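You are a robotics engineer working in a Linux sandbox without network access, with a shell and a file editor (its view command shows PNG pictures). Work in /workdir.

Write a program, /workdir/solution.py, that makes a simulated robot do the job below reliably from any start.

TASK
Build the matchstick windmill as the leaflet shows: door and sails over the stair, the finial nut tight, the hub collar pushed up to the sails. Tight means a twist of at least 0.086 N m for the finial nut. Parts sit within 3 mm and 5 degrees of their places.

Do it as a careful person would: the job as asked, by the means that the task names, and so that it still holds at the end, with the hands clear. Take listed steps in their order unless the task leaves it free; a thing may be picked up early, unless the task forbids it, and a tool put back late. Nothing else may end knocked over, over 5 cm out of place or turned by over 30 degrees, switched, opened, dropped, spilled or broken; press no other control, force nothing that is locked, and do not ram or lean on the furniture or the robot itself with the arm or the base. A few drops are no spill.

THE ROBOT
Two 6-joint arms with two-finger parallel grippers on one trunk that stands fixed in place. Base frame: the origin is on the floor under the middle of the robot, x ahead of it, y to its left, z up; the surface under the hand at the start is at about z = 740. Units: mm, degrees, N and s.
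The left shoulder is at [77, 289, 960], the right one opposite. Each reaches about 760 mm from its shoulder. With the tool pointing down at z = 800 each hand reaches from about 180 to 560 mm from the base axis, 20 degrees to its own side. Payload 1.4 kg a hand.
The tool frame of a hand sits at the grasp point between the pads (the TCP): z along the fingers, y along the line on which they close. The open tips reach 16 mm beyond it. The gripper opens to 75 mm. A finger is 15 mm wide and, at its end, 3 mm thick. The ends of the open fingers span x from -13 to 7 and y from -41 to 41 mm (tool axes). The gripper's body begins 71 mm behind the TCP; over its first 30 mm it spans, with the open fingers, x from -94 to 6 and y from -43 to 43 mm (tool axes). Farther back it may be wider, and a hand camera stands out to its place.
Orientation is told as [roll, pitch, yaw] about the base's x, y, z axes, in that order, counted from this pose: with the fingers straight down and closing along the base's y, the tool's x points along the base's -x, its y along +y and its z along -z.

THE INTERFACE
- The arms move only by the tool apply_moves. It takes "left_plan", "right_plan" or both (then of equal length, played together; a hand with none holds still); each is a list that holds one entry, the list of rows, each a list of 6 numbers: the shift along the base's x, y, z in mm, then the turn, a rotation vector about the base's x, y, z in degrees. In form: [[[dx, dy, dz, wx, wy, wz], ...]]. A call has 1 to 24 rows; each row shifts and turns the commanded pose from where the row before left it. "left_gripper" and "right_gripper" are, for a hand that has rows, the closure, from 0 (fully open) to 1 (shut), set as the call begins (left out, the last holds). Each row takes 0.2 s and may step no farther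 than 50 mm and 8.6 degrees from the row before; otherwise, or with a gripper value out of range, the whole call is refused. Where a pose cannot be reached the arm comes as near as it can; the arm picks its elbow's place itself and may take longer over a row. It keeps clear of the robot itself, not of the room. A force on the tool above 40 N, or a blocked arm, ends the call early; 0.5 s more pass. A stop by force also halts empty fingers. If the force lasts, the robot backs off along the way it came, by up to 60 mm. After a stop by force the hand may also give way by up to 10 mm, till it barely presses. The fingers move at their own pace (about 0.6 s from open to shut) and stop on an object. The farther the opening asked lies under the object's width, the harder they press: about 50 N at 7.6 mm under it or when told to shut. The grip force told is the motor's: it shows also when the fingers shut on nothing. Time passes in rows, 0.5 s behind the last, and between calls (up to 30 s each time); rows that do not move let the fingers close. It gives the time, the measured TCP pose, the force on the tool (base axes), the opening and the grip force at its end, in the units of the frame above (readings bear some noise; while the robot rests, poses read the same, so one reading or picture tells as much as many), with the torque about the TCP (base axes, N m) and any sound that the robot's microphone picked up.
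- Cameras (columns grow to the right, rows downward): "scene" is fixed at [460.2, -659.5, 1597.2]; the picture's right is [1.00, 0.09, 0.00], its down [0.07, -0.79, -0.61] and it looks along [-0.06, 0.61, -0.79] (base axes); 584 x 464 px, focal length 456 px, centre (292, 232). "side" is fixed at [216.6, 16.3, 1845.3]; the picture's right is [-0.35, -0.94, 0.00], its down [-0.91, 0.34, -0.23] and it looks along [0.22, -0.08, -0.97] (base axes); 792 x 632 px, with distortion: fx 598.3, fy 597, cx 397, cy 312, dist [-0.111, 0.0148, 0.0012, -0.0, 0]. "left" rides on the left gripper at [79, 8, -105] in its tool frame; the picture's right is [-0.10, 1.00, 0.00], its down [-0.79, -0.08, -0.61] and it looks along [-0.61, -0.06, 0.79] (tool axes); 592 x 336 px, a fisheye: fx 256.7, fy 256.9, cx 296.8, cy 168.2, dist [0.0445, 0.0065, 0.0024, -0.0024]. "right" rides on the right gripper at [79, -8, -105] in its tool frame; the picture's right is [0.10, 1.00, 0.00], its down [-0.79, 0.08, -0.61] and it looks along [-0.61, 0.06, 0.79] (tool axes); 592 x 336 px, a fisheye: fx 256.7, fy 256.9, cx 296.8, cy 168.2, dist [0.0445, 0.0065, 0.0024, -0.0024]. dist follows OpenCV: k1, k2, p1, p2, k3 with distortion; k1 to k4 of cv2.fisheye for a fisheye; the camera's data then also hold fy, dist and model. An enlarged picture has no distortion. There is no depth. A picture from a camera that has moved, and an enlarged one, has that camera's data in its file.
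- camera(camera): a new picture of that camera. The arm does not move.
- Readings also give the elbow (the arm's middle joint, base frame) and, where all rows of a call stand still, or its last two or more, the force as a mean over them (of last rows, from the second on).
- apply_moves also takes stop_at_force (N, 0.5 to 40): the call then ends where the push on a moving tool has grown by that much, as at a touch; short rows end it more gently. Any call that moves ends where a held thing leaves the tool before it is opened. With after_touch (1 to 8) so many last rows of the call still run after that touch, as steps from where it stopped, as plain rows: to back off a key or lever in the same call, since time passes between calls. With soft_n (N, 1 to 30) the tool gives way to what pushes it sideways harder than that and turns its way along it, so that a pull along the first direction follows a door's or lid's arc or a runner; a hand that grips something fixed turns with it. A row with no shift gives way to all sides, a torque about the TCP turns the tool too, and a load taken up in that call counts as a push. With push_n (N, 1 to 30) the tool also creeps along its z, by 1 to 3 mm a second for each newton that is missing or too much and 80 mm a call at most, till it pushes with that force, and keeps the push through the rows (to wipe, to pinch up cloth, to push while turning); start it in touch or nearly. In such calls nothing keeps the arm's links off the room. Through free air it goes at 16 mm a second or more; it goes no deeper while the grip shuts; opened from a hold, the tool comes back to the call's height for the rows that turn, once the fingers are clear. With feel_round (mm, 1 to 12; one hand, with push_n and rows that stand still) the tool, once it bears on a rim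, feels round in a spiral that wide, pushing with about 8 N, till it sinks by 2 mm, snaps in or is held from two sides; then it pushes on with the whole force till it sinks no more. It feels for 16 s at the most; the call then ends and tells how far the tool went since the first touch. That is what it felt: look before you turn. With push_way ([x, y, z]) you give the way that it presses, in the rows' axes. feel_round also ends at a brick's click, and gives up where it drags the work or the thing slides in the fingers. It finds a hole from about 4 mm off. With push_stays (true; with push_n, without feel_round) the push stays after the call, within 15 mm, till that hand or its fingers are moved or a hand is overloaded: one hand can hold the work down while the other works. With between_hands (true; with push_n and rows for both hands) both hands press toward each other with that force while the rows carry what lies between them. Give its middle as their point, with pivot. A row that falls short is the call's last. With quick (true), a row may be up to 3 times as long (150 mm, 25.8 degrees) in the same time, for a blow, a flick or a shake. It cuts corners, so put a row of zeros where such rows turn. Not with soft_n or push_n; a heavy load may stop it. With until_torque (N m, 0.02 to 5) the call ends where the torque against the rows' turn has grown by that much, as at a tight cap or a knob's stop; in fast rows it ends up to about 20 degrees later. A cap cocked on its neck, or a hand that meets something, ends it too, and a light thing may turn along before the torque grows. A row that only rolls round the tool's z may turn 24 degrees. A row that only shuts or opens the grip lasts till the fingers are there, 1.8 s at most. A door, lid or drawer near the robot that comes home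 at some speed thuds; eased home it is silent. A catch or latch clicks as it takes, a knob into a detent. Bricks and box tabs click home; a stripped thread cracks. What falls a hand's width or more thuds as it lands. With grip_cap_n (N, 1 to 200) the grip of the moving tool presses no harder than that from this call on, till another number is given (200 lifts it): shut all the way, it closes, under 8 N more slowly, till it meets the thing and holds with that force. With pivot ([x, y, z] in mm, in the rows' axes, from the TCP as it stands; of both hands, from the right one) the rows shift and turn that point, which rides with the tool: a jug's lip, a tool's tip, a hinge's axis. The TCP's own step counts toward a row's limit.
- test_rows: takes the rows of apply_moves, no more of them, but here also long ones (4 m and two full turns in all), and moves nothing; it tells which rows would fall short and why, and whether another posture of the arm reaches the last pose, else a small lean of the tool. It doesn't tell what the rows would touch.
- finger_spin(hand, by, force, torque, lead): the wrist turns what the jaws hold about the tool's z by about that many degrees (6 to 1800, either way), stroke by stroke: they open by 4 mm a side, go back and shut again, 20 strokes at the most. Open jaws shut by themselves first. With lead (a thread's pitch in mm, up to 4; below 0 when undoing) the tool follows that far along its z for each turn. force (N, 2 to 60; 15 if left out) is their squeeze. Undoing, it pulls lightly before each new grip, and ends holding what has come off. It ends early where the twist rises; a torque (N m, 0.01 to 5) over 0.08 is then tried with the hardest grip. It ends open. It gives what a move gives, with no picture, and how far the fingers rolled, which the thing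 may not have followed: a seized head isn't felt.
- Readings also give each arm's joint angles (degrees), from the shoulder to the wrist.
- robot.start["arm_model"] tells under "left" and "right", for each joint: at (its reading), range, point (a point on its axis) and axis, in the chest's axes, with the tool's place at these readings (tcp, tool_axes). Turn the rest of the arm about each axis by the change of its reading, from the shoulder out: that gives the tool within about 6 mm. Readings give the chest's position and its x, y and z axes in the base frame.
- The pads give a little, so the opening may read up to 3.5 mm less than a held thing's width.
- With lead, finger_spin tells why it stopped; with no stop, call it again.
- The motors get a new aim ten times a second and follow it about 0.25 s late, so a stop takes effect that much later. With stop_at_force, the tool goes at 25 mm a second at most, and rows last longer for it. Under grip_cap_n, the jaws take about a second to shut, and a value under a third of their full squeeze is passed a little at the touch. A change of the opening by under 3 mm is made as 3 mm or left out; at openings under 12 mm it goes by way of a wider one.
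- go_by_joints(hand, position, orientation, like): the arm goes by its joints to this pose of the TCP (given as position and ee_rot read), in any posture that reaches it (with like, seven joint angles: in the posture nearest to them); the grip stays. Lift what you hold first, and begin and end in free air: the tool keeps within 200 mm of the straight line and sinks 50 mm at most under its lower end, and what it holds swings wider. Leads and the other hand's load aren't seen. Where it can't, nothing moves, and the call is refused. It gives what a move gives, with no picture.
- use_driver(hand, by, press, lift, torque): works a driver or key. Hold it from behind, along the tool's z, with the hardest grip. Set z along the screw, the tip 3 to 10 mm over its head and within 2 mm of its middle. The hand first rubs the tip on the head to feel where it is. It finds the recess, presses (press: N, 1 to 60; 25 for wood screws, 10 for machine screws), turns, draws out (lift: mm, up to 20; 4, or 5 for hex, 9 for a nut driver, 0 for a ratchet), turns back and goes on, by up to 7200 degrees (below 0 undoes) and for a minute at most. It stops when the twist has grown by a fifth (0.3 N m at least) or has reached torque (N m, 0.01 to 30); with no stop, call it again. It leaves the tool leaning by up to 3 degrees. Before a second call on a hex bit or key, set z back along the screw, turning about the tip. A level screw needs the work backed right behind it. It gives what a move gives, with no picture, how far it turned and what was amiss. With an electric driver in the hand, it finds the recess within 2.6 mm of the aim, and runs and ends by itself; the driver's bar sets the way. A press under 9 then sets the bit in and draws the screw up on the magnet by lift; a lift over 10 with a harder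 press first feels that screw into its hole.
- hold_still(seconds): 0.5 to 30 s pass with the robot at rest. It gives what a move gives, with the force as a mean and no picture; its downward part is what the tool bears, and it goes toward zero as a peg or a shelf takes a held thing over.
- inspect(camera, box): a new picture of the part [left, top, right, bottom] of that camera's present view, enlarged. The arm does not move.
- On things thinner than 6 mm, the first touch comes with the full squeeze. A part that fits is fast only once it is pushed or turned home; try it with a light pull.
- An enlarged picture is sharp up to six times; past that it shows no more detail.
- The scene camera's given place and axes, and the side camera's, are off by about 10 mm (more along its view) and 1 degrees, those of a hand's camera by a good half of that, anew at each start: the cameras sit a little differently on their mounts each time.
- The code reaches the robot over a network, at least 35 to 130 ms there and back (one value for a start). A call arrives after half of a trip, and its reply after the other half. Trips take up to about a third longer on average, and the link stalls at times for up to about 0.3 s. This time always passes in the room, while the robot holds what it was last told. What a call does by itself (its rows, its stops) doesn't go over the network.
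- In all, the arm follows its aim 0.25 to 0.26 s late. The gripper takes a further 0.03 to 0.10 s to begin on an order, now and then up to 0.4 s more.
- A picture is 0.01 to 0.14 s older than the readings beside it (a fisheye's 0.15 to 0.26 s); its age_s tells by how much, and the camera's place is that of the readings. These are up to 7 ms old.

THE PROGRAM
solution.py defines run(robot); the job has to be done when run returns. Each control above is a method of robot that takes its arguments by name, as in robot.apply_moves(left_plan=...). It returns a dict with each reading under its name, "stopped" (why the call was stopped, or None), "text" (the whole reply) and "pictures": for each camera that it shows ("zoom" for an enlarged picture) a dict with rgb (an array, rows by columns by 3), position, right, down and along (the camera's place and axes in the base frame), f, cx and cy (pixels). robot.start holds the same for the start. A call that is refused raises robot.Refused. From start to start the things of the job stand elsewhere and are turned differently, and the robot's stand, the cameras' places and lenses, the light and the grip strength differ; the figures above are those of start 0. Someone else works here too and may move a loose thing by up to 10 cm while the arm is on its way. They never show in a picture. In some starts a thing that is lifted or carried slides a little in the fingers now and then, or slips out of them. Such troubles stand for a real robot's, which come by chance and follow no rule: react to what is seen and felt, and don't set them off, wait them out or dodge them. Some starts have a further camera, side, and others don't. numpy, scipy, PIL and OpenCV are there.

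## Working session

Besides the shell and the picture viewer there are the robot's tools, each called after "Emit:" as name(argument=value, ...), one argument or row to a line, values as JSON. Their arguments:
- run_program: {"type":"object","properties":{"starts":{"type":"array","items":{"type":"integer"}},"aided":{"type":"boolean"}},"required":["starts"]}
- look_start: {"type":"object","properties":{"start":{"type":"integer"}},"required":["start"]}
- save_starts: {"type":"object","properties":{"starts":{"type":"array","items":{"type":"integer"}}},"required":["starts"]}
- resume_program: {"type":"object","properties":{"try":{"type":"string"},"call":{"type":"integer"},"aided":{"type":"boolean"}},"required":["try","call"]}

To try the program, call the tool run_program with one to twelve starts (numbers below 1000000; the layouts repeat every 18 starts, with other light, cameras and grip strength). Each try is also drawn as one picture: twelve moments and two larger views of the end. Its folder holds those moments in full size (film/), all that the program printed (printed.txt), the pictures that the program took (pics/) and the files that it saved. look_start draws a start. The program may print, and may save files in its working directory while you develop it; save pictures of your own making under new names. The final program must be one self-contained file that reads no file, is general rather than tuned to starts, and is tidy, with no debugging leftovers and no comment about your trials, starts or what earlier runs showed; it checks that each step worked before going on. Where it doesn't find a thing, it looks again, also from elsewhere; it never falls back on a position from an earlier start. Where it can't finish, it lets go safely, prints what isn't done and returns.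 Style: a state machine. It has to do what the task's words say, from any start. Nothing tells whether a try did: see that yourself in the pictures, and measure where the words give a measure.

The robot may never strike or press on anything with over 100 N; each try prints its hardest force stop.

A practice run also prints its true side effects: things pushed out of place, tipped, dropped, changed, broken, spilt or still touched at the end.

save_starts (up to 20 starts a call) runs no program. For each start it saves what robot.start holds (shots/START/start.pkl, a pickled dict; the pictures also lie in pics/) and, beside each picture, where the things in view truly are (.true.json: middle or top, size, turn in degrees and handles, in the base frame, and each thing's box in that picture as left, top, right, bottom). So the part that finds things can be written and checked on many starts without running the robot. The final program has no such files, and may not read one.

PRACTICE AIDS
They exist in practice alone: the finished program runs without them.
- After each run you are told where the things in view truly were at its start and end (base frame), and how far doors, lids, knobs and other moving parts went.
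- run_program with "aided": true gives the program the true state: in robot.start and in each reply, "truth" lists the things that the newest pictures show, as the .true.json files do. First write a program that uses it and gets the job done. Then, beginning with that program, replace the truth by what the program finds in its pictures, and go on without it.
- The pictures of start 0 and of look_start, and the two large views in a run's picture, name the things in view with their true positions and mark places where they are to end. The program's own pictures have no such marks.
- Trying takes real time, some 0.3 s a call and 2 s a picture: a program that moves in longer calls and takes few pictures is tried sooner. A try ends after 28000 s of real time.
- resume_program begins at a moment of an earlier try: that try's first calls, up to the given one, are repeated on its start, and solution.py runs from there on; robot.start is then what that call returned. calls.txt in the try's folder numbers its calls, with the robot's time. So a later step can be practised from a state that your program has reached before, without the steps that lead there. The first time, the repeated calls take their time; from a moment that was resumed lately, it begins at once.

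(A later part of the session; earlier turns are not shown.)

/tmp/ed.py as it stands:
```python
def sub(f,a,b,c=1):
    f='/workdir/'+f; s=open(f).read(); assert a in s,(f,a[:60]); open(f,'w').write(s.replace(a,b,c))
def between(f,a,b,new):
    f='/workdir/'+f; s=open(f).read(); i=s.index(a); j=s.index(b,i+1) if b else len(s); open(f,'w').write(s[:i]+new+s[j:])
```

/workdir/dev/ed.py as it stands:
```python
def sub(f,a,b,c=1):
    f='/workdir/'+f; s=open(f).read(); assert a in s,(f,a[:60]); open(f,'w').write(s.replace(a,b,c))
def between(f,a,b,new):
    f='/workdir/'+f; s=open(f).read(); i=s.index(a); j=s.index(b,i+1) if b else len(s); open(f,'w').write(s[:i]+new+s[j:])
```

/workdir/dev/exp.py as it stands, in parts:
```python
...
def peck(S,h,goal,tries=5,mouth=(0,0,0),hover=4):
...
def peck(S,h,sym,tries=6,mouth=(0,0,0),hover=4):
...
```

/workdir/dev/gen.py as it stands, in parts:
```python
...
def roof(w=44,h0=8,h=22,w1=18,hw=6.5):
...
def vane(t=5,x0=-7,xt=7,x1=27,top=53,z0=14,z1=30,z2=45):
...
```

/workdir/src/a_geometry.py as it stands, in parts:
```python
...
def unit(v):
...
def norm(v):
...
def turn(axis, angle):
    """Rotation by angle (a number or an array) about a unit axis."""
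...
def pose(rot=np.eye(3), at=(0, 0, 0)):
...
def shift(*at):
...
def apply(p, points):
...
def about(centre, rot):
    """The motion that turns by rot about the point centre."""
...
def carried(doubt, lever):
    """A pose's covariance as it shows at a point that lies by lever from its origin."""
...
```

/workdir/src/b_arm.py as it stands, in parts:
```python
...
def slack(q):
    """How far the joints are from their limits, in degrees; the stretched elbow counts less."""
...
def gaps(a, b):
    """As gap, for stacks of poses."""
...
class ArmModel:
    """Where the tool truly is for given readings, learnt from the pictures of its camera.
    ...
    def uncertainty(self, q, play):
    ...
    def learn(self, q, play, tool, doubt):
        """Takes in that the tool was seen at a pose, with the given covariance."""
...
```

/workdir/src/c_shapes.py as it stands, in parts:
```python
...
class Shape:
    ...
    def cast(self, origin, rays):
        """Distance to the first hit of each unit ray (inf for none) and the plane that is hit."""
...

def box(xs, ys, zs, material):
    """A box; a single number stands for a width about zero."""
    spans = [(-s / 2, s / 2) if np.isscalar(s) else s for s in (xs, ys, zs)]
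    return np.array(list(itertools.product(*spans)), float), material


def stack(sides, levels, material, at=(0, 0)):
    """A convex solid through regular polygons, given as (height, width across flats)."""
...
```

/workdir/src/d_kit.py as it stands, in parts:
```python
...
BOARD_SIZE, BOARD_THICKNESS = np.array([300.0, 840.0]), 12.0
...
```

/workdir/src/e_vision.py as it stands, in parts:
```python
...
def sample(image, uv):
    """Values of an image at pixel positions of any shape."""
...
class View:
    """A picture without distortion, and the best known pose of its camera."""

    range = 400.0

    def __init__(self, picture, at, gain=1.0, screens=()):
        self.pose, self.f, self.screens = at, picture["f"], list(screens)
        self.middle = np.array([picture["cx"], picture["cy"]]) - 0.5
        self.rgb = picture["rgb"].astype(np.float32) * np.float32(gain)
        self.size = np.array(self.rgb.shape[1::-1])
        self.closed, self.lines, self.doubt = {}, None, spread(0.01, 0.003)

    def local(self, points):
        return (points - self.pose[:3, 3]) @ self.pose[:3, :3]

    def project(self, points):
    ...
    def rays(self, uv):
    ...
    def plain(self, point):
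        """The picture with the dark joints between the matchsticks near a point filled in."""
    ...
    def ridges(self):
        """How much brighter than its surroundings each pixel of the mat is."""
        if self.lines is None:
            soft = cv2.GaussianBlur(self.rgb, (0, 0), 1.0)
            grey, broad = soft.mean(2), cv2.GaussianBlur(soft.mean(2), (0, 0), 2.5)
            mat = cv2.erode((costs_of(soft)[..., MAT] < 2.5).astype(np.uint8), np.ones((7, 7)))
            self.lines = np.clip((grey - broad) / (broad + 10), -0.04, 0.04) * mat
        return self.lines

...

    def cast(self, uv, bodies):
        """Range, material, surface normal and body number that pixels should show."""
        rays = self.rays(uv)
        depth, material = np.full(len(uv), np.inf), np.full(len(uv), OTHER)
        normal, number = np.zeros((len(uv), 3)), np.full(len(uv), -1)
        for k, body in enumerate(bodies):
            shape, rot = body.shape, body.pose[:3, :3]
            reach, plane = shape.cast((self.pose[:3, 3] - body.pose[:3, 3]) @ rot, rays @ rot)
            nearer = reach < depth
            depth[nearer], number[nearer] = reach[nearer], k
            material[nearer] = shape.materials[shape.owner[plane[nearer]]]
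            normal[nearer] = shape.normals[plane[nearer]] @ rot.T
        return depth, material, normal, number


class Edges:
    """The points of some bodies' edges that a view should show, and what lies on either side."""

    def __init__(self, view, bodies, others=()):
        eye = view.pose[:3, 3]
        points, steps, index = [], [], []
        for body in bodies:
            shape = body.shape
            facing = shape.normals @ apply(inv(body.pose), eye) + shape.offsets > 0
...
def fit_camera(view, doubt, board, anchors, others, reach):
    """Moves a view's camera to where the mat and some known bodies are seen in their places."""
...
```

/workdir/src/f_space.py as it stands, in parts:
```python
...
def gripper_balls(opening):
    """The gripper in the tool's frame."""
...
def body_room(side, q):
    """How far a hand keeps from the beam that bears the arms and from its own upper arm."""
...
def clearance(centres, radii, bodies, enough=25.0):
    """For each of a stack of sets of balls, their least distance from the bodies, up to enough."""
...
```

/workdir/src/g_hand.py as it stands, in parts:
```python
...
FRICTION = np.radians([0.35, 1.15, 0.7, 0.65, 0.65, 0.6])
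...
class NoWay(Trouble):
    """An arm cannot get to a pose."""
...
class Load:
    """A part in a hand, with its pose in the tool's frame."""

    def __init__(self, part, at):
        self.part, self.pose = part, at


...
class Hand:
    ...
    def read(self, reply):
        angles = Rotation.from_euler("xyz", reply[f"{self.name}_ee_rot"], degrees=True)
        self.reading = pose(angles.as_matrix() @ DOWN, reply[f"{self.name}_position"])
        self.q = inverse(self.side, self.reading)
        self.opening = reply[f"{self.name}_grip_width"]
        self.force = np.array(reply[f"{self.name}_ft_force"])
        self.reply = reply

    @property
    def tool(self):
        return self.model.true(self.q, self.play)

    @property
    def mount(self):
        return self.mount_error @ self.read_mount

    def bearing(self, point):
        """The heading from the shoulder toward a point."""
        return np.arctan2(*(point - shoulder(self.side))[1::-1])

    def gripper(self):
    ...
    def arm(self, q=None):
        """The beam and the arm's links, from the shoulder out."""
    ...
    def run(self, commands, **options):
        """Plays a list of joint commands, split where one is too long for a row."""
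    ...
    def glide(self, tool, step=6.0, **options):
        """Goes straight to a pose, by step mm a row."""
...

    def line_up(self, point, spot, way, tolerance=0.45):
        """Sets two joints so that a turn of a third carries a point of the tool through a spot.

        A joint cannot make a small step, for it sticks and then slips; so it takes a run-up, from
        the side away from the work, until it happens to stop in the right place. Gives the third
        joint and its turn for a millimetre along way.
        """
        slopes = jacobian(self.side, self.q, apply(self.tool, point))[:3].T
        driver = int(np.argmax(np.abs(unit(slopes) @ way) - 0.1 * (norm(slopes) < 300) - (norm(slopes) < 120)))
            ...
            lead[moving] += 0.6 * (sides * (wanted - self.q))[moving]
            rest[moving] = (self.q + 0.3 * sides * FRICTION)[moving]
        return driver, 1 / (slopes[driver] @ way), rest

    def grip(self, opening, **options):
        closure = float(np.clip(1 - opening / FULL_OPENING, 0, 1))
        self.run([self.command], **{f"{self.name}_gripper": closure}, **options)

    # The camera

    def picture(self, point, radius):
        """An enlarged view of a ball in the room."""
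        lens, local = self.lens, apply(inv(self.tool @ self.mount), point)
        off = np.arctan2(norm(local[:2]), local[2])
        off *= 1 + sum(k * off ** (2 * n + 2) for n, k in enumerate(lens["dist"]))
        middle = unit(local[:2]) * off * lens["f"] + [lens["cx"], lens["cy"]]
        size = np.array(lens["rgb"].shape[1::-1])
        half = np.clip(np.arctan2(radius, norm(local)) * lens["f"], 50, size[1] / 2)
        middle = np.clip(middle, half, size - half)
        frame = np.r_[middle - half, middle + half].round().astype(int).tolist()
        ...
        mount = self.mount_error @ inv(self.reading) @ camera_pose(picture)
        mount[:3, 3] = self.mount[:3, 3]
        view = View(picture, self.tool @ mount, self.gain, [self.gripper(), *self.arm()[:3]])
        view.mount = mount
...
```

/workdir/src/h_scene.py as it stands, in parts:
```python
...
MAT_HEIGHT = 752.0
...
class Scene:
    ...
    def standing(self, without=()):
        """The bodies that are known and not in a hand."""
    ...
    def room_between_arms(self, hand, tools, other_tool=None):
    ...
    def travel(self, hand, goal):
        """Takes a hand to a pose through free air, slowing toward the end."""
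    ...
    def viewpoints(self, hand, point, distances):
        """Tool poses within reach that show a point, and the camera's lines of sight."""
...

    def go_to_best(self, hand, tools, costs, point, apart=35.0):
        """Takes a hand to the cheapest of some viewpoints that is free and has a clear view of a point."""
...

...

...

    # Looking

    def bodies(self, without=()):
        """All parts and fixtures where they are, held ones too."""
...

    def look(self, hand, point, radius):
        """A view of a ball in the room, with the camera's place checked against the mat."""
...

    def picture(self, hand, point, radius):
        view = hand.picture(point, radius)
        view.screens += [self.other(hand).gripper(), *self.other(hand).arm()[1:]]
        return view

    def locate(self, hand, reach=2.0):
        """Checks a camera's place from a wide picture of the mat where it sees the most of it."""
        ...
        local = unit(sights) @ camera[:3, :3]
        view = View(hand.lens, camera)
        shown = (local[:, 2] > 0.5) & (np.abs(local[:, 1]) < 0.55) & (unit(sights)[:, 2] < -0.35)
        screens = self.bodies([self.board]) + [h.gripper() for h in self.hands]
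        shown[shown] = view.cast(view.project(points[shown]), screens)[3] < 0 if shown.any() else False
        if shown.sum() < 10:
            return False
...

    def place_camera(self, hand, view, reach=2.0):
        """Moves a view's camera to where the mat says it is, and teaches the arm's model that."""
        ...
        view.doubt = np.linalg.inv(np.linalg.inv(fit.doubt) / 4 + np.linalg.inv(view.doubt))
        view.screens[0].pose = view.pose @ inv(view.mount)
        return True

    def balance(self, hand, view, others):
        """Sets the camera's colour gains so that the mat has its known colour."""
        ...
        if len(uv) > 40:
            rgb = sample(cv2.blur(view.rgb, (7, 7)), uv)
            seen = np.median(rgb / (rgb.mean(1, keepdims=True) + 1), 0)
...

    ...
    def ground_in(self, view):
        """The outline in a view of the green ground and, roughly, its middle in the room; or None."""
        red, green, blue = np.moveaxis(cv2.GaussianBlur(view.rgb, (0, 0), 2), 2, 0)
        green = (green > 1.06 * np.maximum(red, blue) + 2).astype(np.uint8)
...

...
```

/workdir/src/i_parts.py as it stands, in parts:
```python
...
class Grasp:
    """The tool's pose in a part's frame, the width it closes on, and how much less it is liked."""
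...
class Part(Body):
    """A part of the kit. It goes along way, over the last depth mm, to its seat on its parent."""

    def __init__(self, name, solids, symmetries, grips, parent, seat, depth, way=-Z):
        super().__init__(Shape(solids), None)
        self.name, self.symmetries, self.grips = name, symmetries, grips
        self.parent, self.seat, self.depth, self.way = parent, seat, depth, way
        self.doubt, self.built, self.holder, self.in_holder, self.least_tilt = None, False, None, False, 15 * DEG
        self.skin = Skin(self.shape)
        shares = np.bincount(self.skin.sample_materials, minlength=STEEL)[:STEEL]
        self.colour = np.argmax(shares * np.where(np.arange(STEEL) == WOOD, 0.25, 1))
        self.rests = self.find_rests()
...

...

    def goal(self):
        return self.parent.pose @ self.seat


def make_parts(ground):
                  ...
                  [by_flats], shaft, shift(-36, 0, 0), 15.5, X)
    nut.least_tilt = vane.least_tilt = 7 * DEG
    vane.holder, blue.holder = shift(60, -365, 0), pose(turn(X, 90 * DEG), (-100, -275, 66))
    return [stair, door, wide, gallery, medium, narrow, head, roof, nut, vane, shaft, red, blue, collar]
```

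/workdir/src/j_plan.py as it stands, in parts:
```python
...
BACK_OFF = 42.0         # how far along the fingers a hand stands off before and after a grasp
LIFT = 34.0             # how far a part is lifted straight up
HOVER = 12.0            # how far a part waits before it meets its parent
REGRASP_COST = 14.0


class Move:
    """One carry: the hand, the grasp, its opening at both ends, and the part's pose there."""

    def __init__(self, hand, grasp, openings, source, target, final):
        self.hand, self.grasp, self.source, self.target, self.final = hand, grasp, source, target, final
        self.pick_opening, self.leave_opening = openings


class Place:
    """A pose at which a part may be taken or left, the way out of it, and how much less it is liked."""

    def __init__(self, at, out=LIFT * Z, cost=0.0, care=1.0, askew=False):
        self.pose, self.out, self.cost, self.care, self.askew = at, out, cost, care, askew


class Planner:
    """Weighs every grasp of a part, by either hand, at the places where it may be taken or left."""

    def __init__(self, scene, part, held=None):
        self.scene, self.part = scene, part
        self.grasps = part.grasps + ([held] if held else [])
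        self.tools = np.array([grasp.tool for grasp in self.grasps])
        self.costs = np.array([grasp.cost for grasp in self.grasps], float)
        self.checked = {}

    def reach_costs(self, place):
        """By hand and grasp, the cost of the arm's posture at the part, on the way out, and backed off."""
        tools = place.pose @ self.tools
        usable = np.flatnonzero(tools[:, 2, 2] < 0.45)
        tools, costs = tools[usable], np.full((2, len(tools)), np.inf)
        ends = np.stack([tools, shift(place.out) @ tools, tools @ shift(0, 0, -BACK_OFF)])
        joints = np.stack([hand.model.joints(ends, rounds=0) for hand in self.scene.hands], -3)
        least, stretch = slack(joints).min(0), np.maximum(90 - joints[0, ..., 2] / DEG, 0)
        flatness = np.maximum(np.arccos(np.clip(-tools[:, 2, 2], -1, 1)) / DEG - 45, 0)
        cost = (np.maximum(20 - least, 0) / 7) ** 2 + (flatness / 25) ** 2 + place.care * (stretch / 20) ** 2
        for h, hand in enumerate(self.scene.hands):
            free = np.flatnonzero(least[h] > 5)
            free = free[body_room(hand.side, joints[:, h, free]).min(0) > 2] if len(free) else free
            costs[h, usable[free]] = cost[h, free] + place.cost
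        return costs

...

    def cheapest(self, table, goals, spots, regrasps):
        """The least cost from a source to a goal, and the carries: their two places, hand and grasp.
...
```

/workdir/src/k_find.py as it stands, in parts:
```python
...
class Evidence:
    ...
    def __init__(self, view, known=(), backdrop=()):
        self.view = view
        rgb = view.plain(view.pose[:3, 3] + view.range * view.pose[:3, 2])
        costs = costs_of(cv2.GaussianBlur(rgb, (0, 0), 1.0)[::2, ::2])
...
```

View /workdir/tmp/a.png

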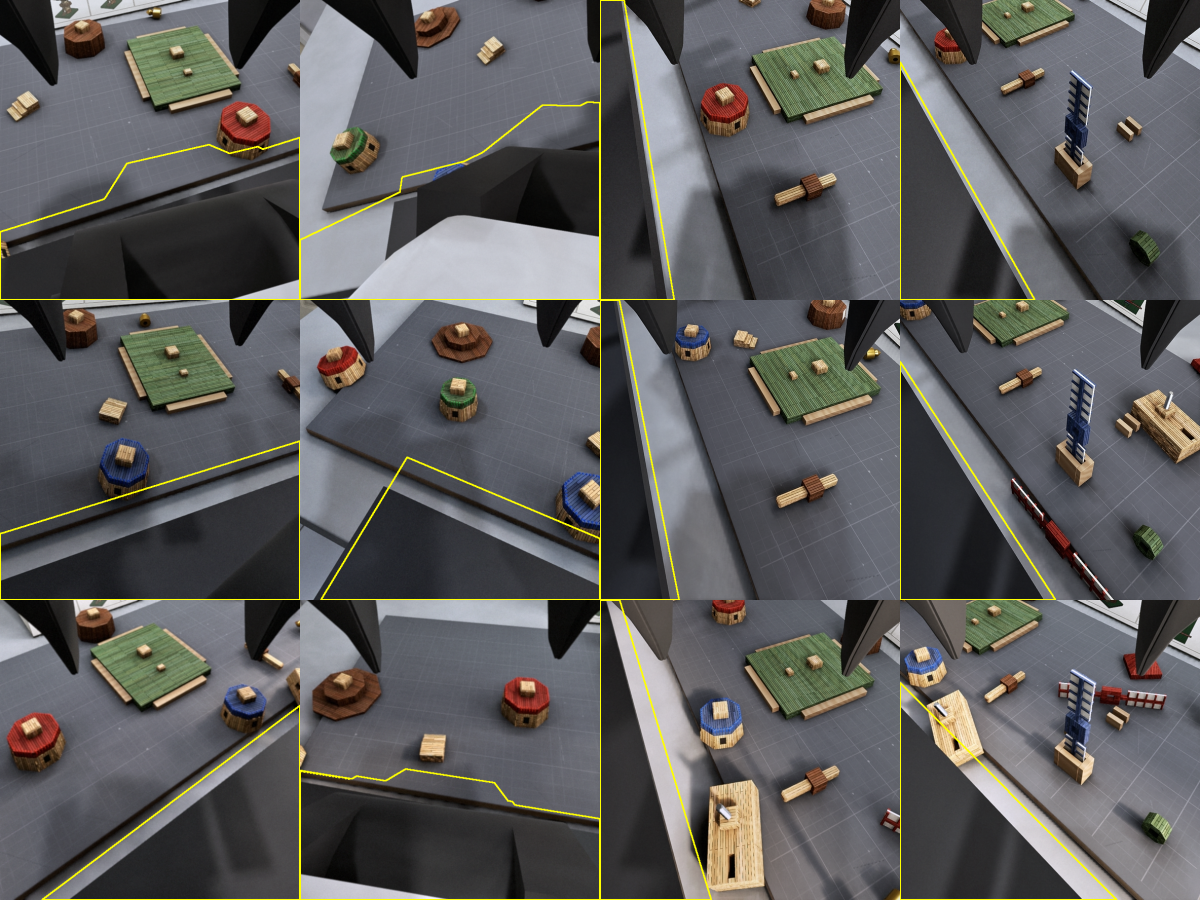

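```bash
cd /workdir && export OMP_NUM_THREADS=1 OPENBLAS_NUM_THREADS=1 && python3 - <<'E'
import sys; sys.path.insert(0,'dev')
from ed import *
# --- shapes: one ray caster for many bodies
sub('src/c_shapes.py','''def box(xs, ys, zs, material):''','''def cast(eye, rays, bodies):
    """Range, material, surface normal and number of the body that each ray from an eye meets first."""
    depth, material = np.full(len(rays), np.inf), np.full(len(rays), OTHER)
    normal, number = np.zeros((len(rays), 3)), np.full(len(rays), -1)
    for k, body in enumerate(bodies):
        shape, rot = body.shape, body.pose[:3, :3]
        reach, plane = shape.cast((eye - body.pose[:3, 3]) @ rot, rays @ rot)
        nearer = reach < depth
        depth[nearer], number[nearer] = reach[nearer], k
        material[nearer] = shape.materials[shape.owner[plane[nearer]]]
        normal[nearer] = shape.normals[plane[nearer]] @ rot.T
    return depth, material, normal, number


def box(xs, ys, zs, material):''')
between('src/e_vision.py','    def cast(self, uv, bodies):','class Edges:','''    def cast(self, uv, bodies):
        return cast(self.pose[:3, 3], self.rays(uv), bodies)


''')
sub('src/e_vision.py','''        self.rgb = picture["rgb"].astype(np.float32) * np.float32(gain)
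''','''        self.rgb = np.clip(picture["rgb"] * np.float32(gain) + 0.5, 0, 255).astype(np.uint8)
''')
sub('src/e_vision.py','soft = cv2.GaussianBlur(self.rgb, (0, 0), 1.0)','soft = cv2.GaussianBlur(np.float32(self.rgb), (0, 0), 1.0)')
sub('src/e_vision.py','''    range = 400.0

''','')
sub('src/e_vision.py','''    def __init__(self, picture, at, gain=1.0, screens=()):
        self.pose, self.f, self.screens = at, picture["f"], list(screens)
''','''    def __init__(self, picture, at, target, gain, screens):
        self.pose, self.target, self.f, self.screens = at, target, picture["f"], screens
''')
sub('src/g_hand.py','View(picture, self.tool @ mount, self.gain,','View(picture, self.tool @ mount, point, self.gain,')
sub('src/k_find.py','view.plain(view.pose[:3, 3] + view.range * view.pose[:3, 2])','view.plain(view.target)')
sub('src/h_scene.py','cv2.GaussianBlur(view.rgb, (0, 0), 2)','cv2.GaussianBlur(np.float32(view.rgb), (0, 0), 2)')
sub('src/h_scene.py','rgb = sample(cv2.blur(view.rgb, (7, 7)), uv)','rgb = sample(cv2.blur(np.float32(view.rgb), (7, 7)), uv)')
sub('src/h_scene.py','''        view = View(hand.lens, camera)
''','')
sub('src/h_scene.py','''        screens = self.bodies([self.board]) + [h.gripper() for h in self.hands]
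        shown[shown] = view.cast(view.project(points[shown]), screens)[3] < 0 if shown.any() else False
''','''        screens = self.bodies([self.board]) + [hand.gripper()] + hand.arm()[:3] + self.other(hand).outline()
        shown[shown] = cast(camera[:3, 3], unit(sights[shown]), screens)[3] < 0
''')
sub('src/h_scene.py','[self.other(hand).gripper(), *self.other(hand).arm()[1:]]','self.other(hand).outline()')
sub('src/g_hand.py','''    # Moves
''','''    def outline(self):
        return [self.gripper()] + self.arm()[1:]

    # Moves
''')
between('src/h_scene.py','    def go_to_best(','    # Looking','''    def go_to_best(self, hand, tools, costs, points, subjects=()):
        """Takes a hand to the cheapest of some viewpoints that is free, where hiding some points costs more."""
        joints = hand.model.joints(tools, rounds=0)
        costs = costs + norm(joints - hand.q) / 8
        order = np.argsort(costs)
        order = order[self.room_between_arms(hand, tools[order]) > 35][:400]
        screens, ranked = self.standing([self.board, *subjects]) + self.other(hand).outline(), []
        for batch in np.split(order, range(20, len(order), 20)) if len(order) else ():
            if len(ranked) > 5 and costs[batch[0]] > min(ranked)[0]:
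                break
            for k in batch[self.room(hand, tools[batch]) > 22]:
                eye = (tools[k] @ hand.mount)[:3, 3]
                depth = cast(eye, unit(points - eye), screens + hand.arm(joints[k])[:3])[0]
                ranked.append((costs[k] + 6 * np.mean(depth < norm(points - eye) - 3), k))
        for _, k in sorted(ranked)[:12]:
            with contextlib.suppress(NoWay):
                return self.travel(hand, tools[k])
        raise NoWay(f"the {hand.name} hand finds no place to look from")

    def look_along(self, hand, point, radius, sight):
        """Takes a view of a patch of the table, as nearly as may be along a line of sight."""
        tools, sights = self.viewpoints(hand, point, (380, 430))
        ring = point + 0.8 * radius * turn(Z, np.arange(8) * 45 * DEG)[:, 0]
        costs = 4 * norm(unit(sights) - unit(sight)) + norm(sights) / 300
        self.go_to_best(hand, tools, costs, np.vstack([point, ring]), [self.ground, self.holders])
        return self.look(hand, point, radius)

    def watch(self, hand, points, subjects):
        """Puts a hand where its camera sees some points across the line of sight of the other hand's."""
        other, middle = self.other(hand), points.mean(0)
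        theirs = unit(middle - (other.tool @ other.mount)[:3, 3])
        tools, sights = self.viewpoints(hand, middle, (230, 290, 360))
        costs = (unit(sights) @ theirs) ** 2 * 3 + norm(sights) / 300 + (unit(sights)[:, 2] + 0.42) ** 2 * 8
        self.go_to_best(hand, tools, costs, points, subjects)

''')
between('src/h_scene.py','    def look(self, hand','    def picture(','''    def look(self, hand, point, radius, strained=False):
        """A view of a ball in the room, with the camera's place checked against the mat.

        An arm that presses on something is bent beyond its readings, so nothing is learnt from it.
        """
        view = self.picture(hand, point, radius)
        if not self.place_camera(hand, view, learn=not strained):
            if norm(hand.q - hand.model.latest[0]) > 4 * DEG and not strained:
                self.locate(hand)
            view.pose, view.screens[0].pose = hand.tool @ view.mount, hand.tool
            if norm(hand.q - hand.model.latest[0]) < 4 * DEG and not strained:
                view.doubt = carried(ArmModel.SCATTER * 3, view.pose[:3, 3] - hand.tool[:3, 3])
        return view

''')
between('src/h_scene.py','    def place_camera(','    def balance(','''    def place_camera(self, hand, view, reach=2.0, learn=True):
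        """Moves a view's camera to where the mat says it is, and teaches the arm's model that."""
        tool, others = hand.tool, self.bodies([self.board, self.ground])
        lever, expected = view.pose[:3, 3] - tool[:3, 3], view.pose
        view.doubt = (2 if learn else 8) * carried(hand.model.uncertainty(hand.q, hand.play), lever)
        view.fit = fit = fit_camera(view, view.doubt, self.board, [self.ground], others, reach)
        if fit.share < 0.65 or fit.count < 100:
            view.pose = expected
            return False
        if learn:
            self.balance(hand, view, others + [self.ground])
            hand.model.learn(hand.q, hand.play, view.tool @ np.eye(4), carried(fit.doubt, -lever))
        view.doubt = np.linalg.inv(np.linalg.inv(fit.doubt) / 4 + np.linalg.inv(view.doubt))
        view.screens[0].pose = view.tool
        return True

'''.replace('view.tool @ np.eye(4)','view.tool'))
sub('src/h_scene.py','''        view.screens[0].pose = view.pose @ inv(view.mount)

    def calibrate''','''        view.screens[0].pose = view.tool

    def calibrate''')
sub('src/e_vision.py','''    def __init__(self, picture, at, target, gain, screens):
        self.pose, self.target, self.f, self.screens = at, target, picture["f"], screens
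''','''    def __init__(self, picture, tool, mount, target, gain, screens):
        self.pose, self.mount, self.target, self.screens = tool @ mount, mount, target, screens
        self.f = picture["f"]
''')
sub('src/e_vision.py','''    def local(self, points):''','''    @property
    def tool(self):
        return self.pose @ inv(self.mount)

    def local(self, points):''')
between('src/g_hand.py','        view = View(picture,',None,'''        return View(picture, self.tool, mount, point, self.gain, [self.gripper(), *self.arm()[:3]])
''')
# --- hand: peck and squeeze
sub('src/g_hand.py','''    def line_up(self, point, spot, way, tolerance=0.45):''','''    def peck(self, point, spot, way, beyond):
        """Carries a point of the tool through a spot and some way beyond, by turning one joint alone."""
        driver, rate, rest = self.line_up(point, spot, way)
        command, length = rest.copy(), (spot - apply(self.tool, point)) @ way + beyond
        command[driver] = self.q[driver] + rate * length + np.sign(rate) * FRICTION[driver] * 1.3
        self.run([*np.linspace(rest, command, 5), command])

    def line_up(self, point, spot, way, tolerance=0.45):''')
sub('src/g_hand.py','''    # The camera
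''','''    def squeeze(self, force):
        self.grip(0, grip_cap_n=force)
        if self.reply[f"{self.name}_grasp_force"] < 0.6 * force:
            self.run([self.command] * 3)

    def back_off(self, distance):
        self.glide(self.tool @ shift(0, 0, -distance))

    # The camera
''')
sub('src/g_hand.py','''    """A part in a hand, with its pose in the tool's frame."""

    def __init__(self, part, at):
        self.part, self.pose = part, at
''','''    """A part in a hand: the grasp that was meant, and the part's pose in the tool's frame."""

    def __init__(self, part, grasp, at):
        self.part, self.grasp, self.pose = part, grasp, at
''')
# --- parts
sub('src/i_parts.py','''        self.parent, self.seat, self.depth, self.way = parent, seat, depth, way
        self.doubt, self.built, self.holder, self.in_holder, self.least_tilt = None, False, None, False, 15 * DEG
''','''        self.parent, self.seat, self.depth, self.way = parent, seat, depth, way
        self.mouth, self.gate, self.twist = way * (self.shape.corners @ way).max(), depth, 0.0
        self.holder, self.least_tilt = None, 15 * DEG
        self.sighting, self.in_holder, self.built = None, False, False
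''')
sub('src/i_parts.py','''    """A part of the kit. It goes along way, over the last depth mm, to its seat on its parent."""
''','''    """A part of the kit. It goes along way, over the last depth mm, to its seat on its parent.

    Its mouth has to pass a tight place gate mm before the seat, and is then turned on by twist.
    """
''')
sub('src/i_parts.py','''    def goal(self):
        return self.parent.pose @ self.seat
''','''    def goal(self, short=0.0):
        """The pose that falls short of the seat by so much."""
        return self.parent.pose @ shift(-short * self.way) @ self.seat

    def miss(self, at):
        """How far a pose falls short of the seat, and how far its mouth lies beside the way there."""
        off = (apply(at, self.mouth) - apply(self.goal(), self.mouth)) @ self.parent.pose[:3, :3]
        return -off @ self.way, norm(np.cross(off, self.way))

    def squared(self, at):
        """Of the poses that are the same as this one by symmetry, the one that is turned most like the seat."""
        return max((at @ s for s in self.symmetries), key=lambda p: np.sum(p[:3, :3] * self.goal()[:3, :3]))
''')
sub('src/i_parts.py','''    nut.least_tilt = vane.least_tilt = 7 * DEG
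''','''    nut.least_tilt = vane.least_tilt = 7 * DEG
    roof.gate, nut.twist = 22.5, -70 * DEG
''')
# --- planner
between('src/j_plan.py','class Move:',None,'''class Move:
    """One carry: the hand, the grasp, its opening at both ends, and the part's pose there."""

    def __init__(self, hand, grasp, openings, source, target, final):
        self.hand, self.grasp, self.source, self.target, self.final = hand, grasp, source, target, final
        self.pick_opening, self.leave_opening = openings


class Place:
    """A pose at which a part may be taken or left, the motions made there, and how much less it is liked."""

    def __init__(self, at, motions=(shift(LIFT / 2 * Z), shift(LIFT * Z)), cost=0.0, care=1.0, askew=False):
        self.pose, self.motions, self.cost, self.care, self.askew = at, motions, cost, care, askew


class Planner:
    """Weighs every grasp of a part, by either hand, at the places where it may be taken or left."""

    def __init__(self, scene, part, shunned=()):
        self.scene, self.part, self.shunned = scene, part, shunned
        self.holder = next((hand for hand in scene.hands if hand.load), None)
        self.grasps = list(part.grasps)
        if self.holder:
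            load = self.holder.load
            self.grasps.append(Grasp(inv(load.pose), load.grasp.width, 0, load.grasp.openings))
        self.tools = np.array([grasp.tool for grasp in self.grasps])
        self.costs = np.array([grasp.cost for grasp in self.grasps], float)
        self.checked = {}

    def reach_costs(self, place):
        """By hand and grasp, the cost of the arm's posture at the part, in the motions, and backed off."""
        tools = place.pose @ self.tools
        usable = np.flatnonzero(tools[:, 2, 2] < 0.45)
        tools, costs = tools[usable], np.full((2, len(tools)), np.inf)
        ends = np.stack([tools, tools @ shift(0, 0, -BACK_OFF)] + [motion @ tools for motion in place.motions[1:]])
        joints = np.stack([hand.model.joints(ends, rounds=0) for hand in self.scene.hands], -3)
        least, stretch = slack(joints).min(0), np.maximum(90 - joints[0, ..., 2] / DEG, 0)
        flatness = np.maximum(np.arccos(np.clip(-tools[:, 2, 2], -1, 1)) / DEG - 45, 0)
        cost = (np.maximum(20 - least, 0) / 7) ** 2 + (flatness / 25) ** 2 + place.care * (stretch / 20) ** 2
        for h, hand in enumerate(self.scene.hands):
            free = np.flatnonzero(least[h] > 5)
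            free = free[body_room(hand.side, joints[:, h, free]).min(0) > 2] if len(free) else free
            costs[h, usable[free]] = cost[h, free] + place.cost
        return costs

    def room(self, hand, grasp, place):
        """The cost of what stands round a grasp, and the opening to come or go with."""
        tool, best = place.pose @ grasp.tool, (np.inf, None)
        needed = -1.0 if self.holder and grasp is self.grasps[-1] else 1.2
        ways = np.array([tool @ shift(0, 0, -back) for back in (0, 12, 26, BACK_OFF)]
                        + [motion @ tool for motion in place.motions])
        for opening in grasp.openings:
            least = self.scene.room(hand, ways, opening, without=[self.part], enough=8, brush=5).min()
            if place.askew:
                balls = gripper_balls(opening)
                least = min(least, clearance(apply(ways[:4], balls[:, :3]), balls[:, 3], [self.part], 8).min())
            cost = (8 - least) ** 2 / 10 + (16 - min(opening - grasp.width, 16)) / 4
            if least > needed and cost < best[0]:
                best = cost, opening
            if least > 4 or least < -6:
                break
        return best

    def sources(self):
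        """The part's pose, and those into which the closing fingers would turn it."""
        part = self.part
        places = [Place(part.pose)]
        if part.pose[2, 3] < MAT_HEIGHT + 30 and not part.in_holder:
            places += [Place(about(part.centre, turn(Z, angle * DEG)) @ part.pose, cost=abs(angle) / 2.5, askew=True)
                       for angle in (-20, -10, 10, 20)]
        return places

    def goals(self):
        part = self.part
        motions = [part.goal(share * (part.depth + HOVER)) @ inv(part.goal()) for share in (0.5, 1)]
        if part.twist:
            motions += [about(part.goal()[:3, 3], turn(Z, share * part.twist)) for share in (0.5, 1)]
        return [Place(part.goal() @ s, motions, care=3) for s in part.symmetries]

    def spots(self):
        """Places where the part could be left on the mat for another grasp, by the way it rests."""
        part, board = self.part, self.scene.board.pose
        half = BOARD_SIZE / 2 - min(part.shape.radius, 45) - 8
        points = np.array([(x, y, 0) for x in np.linspace(-half[0], half[0], 7)
                           for y in np.linspace(-half[1], half[1], 25)])
        points = apply(board, points)
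        others = self.scene.standing([part, self.scene.board])
        column = points[:, None] + np.outer([5, 25, 50], Z)
        room = np.minimum(clearance(column, np.zeros(3), others, 130) - part.shape.radius, 45)
        chosen = []
        for k in np.argsort(np.abs(points[:, 0] - HANDY_DISTANCE) / 12 - room):
            if room[k] > 8 and all(norm(points[k] - other) > 75 for other in chosen):
                chosen.append(points[k])
        return [[Place(pose(turn(Z, yaw * DEG), point) @ rest, cost=(max(20 - tilt / DEG, 0) / 6) ** 2)
                 for point in chosen[:12] for yaw in range(0, 360, 30)]
                for rest, tilt in part.rests if tilt > part.least_tilt]

    def floor_costs(self, at):
        """By grasp, the cost of meeting the mat on which the part lies."""
        lowest = [(apply(at @ g.tool, balls[:, :3])[:, 2] - balls[:, 3]).min() - MAT_HEIGHT
                  for g in self.grasps for balls in [gripper_balls(g.openings[-1])]]
        return np.where(np.array(lowest) > -4, 0, np.inf)

    def to_seat(self):
        """The first move of the cheapest way to the seat."""
        return self.plan([Place(None)] if self.holder else self.sources(), self.goals(), 3)

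    def to_mat(self):
        """The move that frees a hand of the part."""
        return self.plan([Place(None)], [spot for spots in self.spots() for spot in spots], 0)

    def in_place(self, motions):
        """A grasp by which the part can be given some motions where it is."""
        place = Place(self.part.pose, motions)
        return self.plan([place], [place], 0)

    def plan(self, sources, goals, regrasps):
        hands, places = self.scene.hands, sources + goals
        table = np.array([np.full((2, len(self.tools)), np.inf) if place.pose is None else self.reach_costs(place)
                          for place in places])
        if self.holder:
            table[0, hands.index(self.holder), -1] = 0
            self.checked[0, hands.index(self.holder), len(self.tools) - 1] = None
        for hand, grasp in self.shunned:
            alike = norm(gaps(self.tools, grasp.tool[None]) * [1, 1, 1, 40, 40, 40]) < 12
            table[:, hands.index(hand), alike] += 3

        def check(k, h, g):
            """Adds the cost of the room round a grasp, once; tells whether that was new."""
            if (k, h, g) in self.checked:
                return False
            cost, self.checked[k, h, g] = self.room(hands[h], self.grasps[g], places[k])
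            table[k, h, g] += cost
            return cost > 0

        for allowed in sorted({0, regrasps}):
            if allowed:
                for spots in filter(None, self.spots()):
                    floor = self.floor_costs(spots[0].pose)
                    table = np.concatenate([table, [self.reach_costs(spot) + floor for spot in spots]])
                    places += spots
            while True:
                self.cost, self.legs = self.cheapest(table, len(sources), len(sources + goals), allowed)
                if not any([check(k, h, g) for ends, h, g in self.legs for k in ends]):
                    break
            if self.cost < REGRASP_COST + 6:
                break
        if not self.legs:
            raise NoWay(f"no hand can take the {self.part.name} to its place")
        (first, last), h, g = self.legs[0]
        return Move(hands[h], self.grasps[g], (self.checked[first, h, g], self.checked[last, h, g]),
                    places[first].pose, places[last].pose, places[last] in goals)

'''+open('src/j_plan.py').read()[open('src/j_plan.py').read().index('    def cheapest('):])
sub('src/j_plan.py','REGRASP_COST = 14.0\n','REGRASP_COST = 14.0\nHANDY_DISTANCE = 400.0  # how far ahead of the robot a part is easiest to take\n')
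E
cat dev/plans.sh; sed -n 1,30p dev/t11.py
```

```text
export OMP_NUM_THREADS=1 OPENBLAS_NUM_THREADS=1; cd /workdir
python3 dev/t11.py 0 2 3 4 5 6 9 12 14 > tmp/o1.txt 2>&1 & python3 dev/t11.py 1 7 8 10 11 13 15 16 17 > tmp/o2.txt 2>&1; wait; tail -q -n +3 tmp/o1.txt tmp/o2.txt | sed 's/door.*narr:[LR0-9]*//' | sort -n
from truth import *
import pickle,time
class R: pass
t=time.time(); r=R(); r.start=pickle.load(open('shots/0/start.pkl','rb')); S=Scene(r); S.parts=make_parts(S.ground); S.keep_out=[S.surroundings]; print(time.time()-t)
print([(p.name,len(p.grasps),[round(t/DEG) for _,t in p.rests]) for p in S.parts])
for i in map(int,sys.argv[1:] or range(18)):
    T=things(i); B=board_of(T); S.set_board(shift(*B,752)); Q=poses(T,B,S.parts); t=time.time(); out=[]
    for p in S.parts: p.pose=Q.get(p.name)
    for p in S.parts:
        if p.pose is None: out.append(p.name[:4]+':?')
        else:
          try:
            pl=Planner(S,p); m=pl.plan(); lean=np.arccos(-(m.target@m.grasp.tool)[2,2])/DEG
            out.append('%s:%s%.0f'%(p.name[:4],''.join('LR'[h] for _,h,_ in pl.legs),pl.cost-REGRASP_COST*(len(pl.legs)-1)))
          except Trouble as e: out.append(p.name[:4]+':FAIL')
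        p.pose=p.goal()
    print(i,B,'%.0fs'%(time.time()-t),' '.join(out))
```

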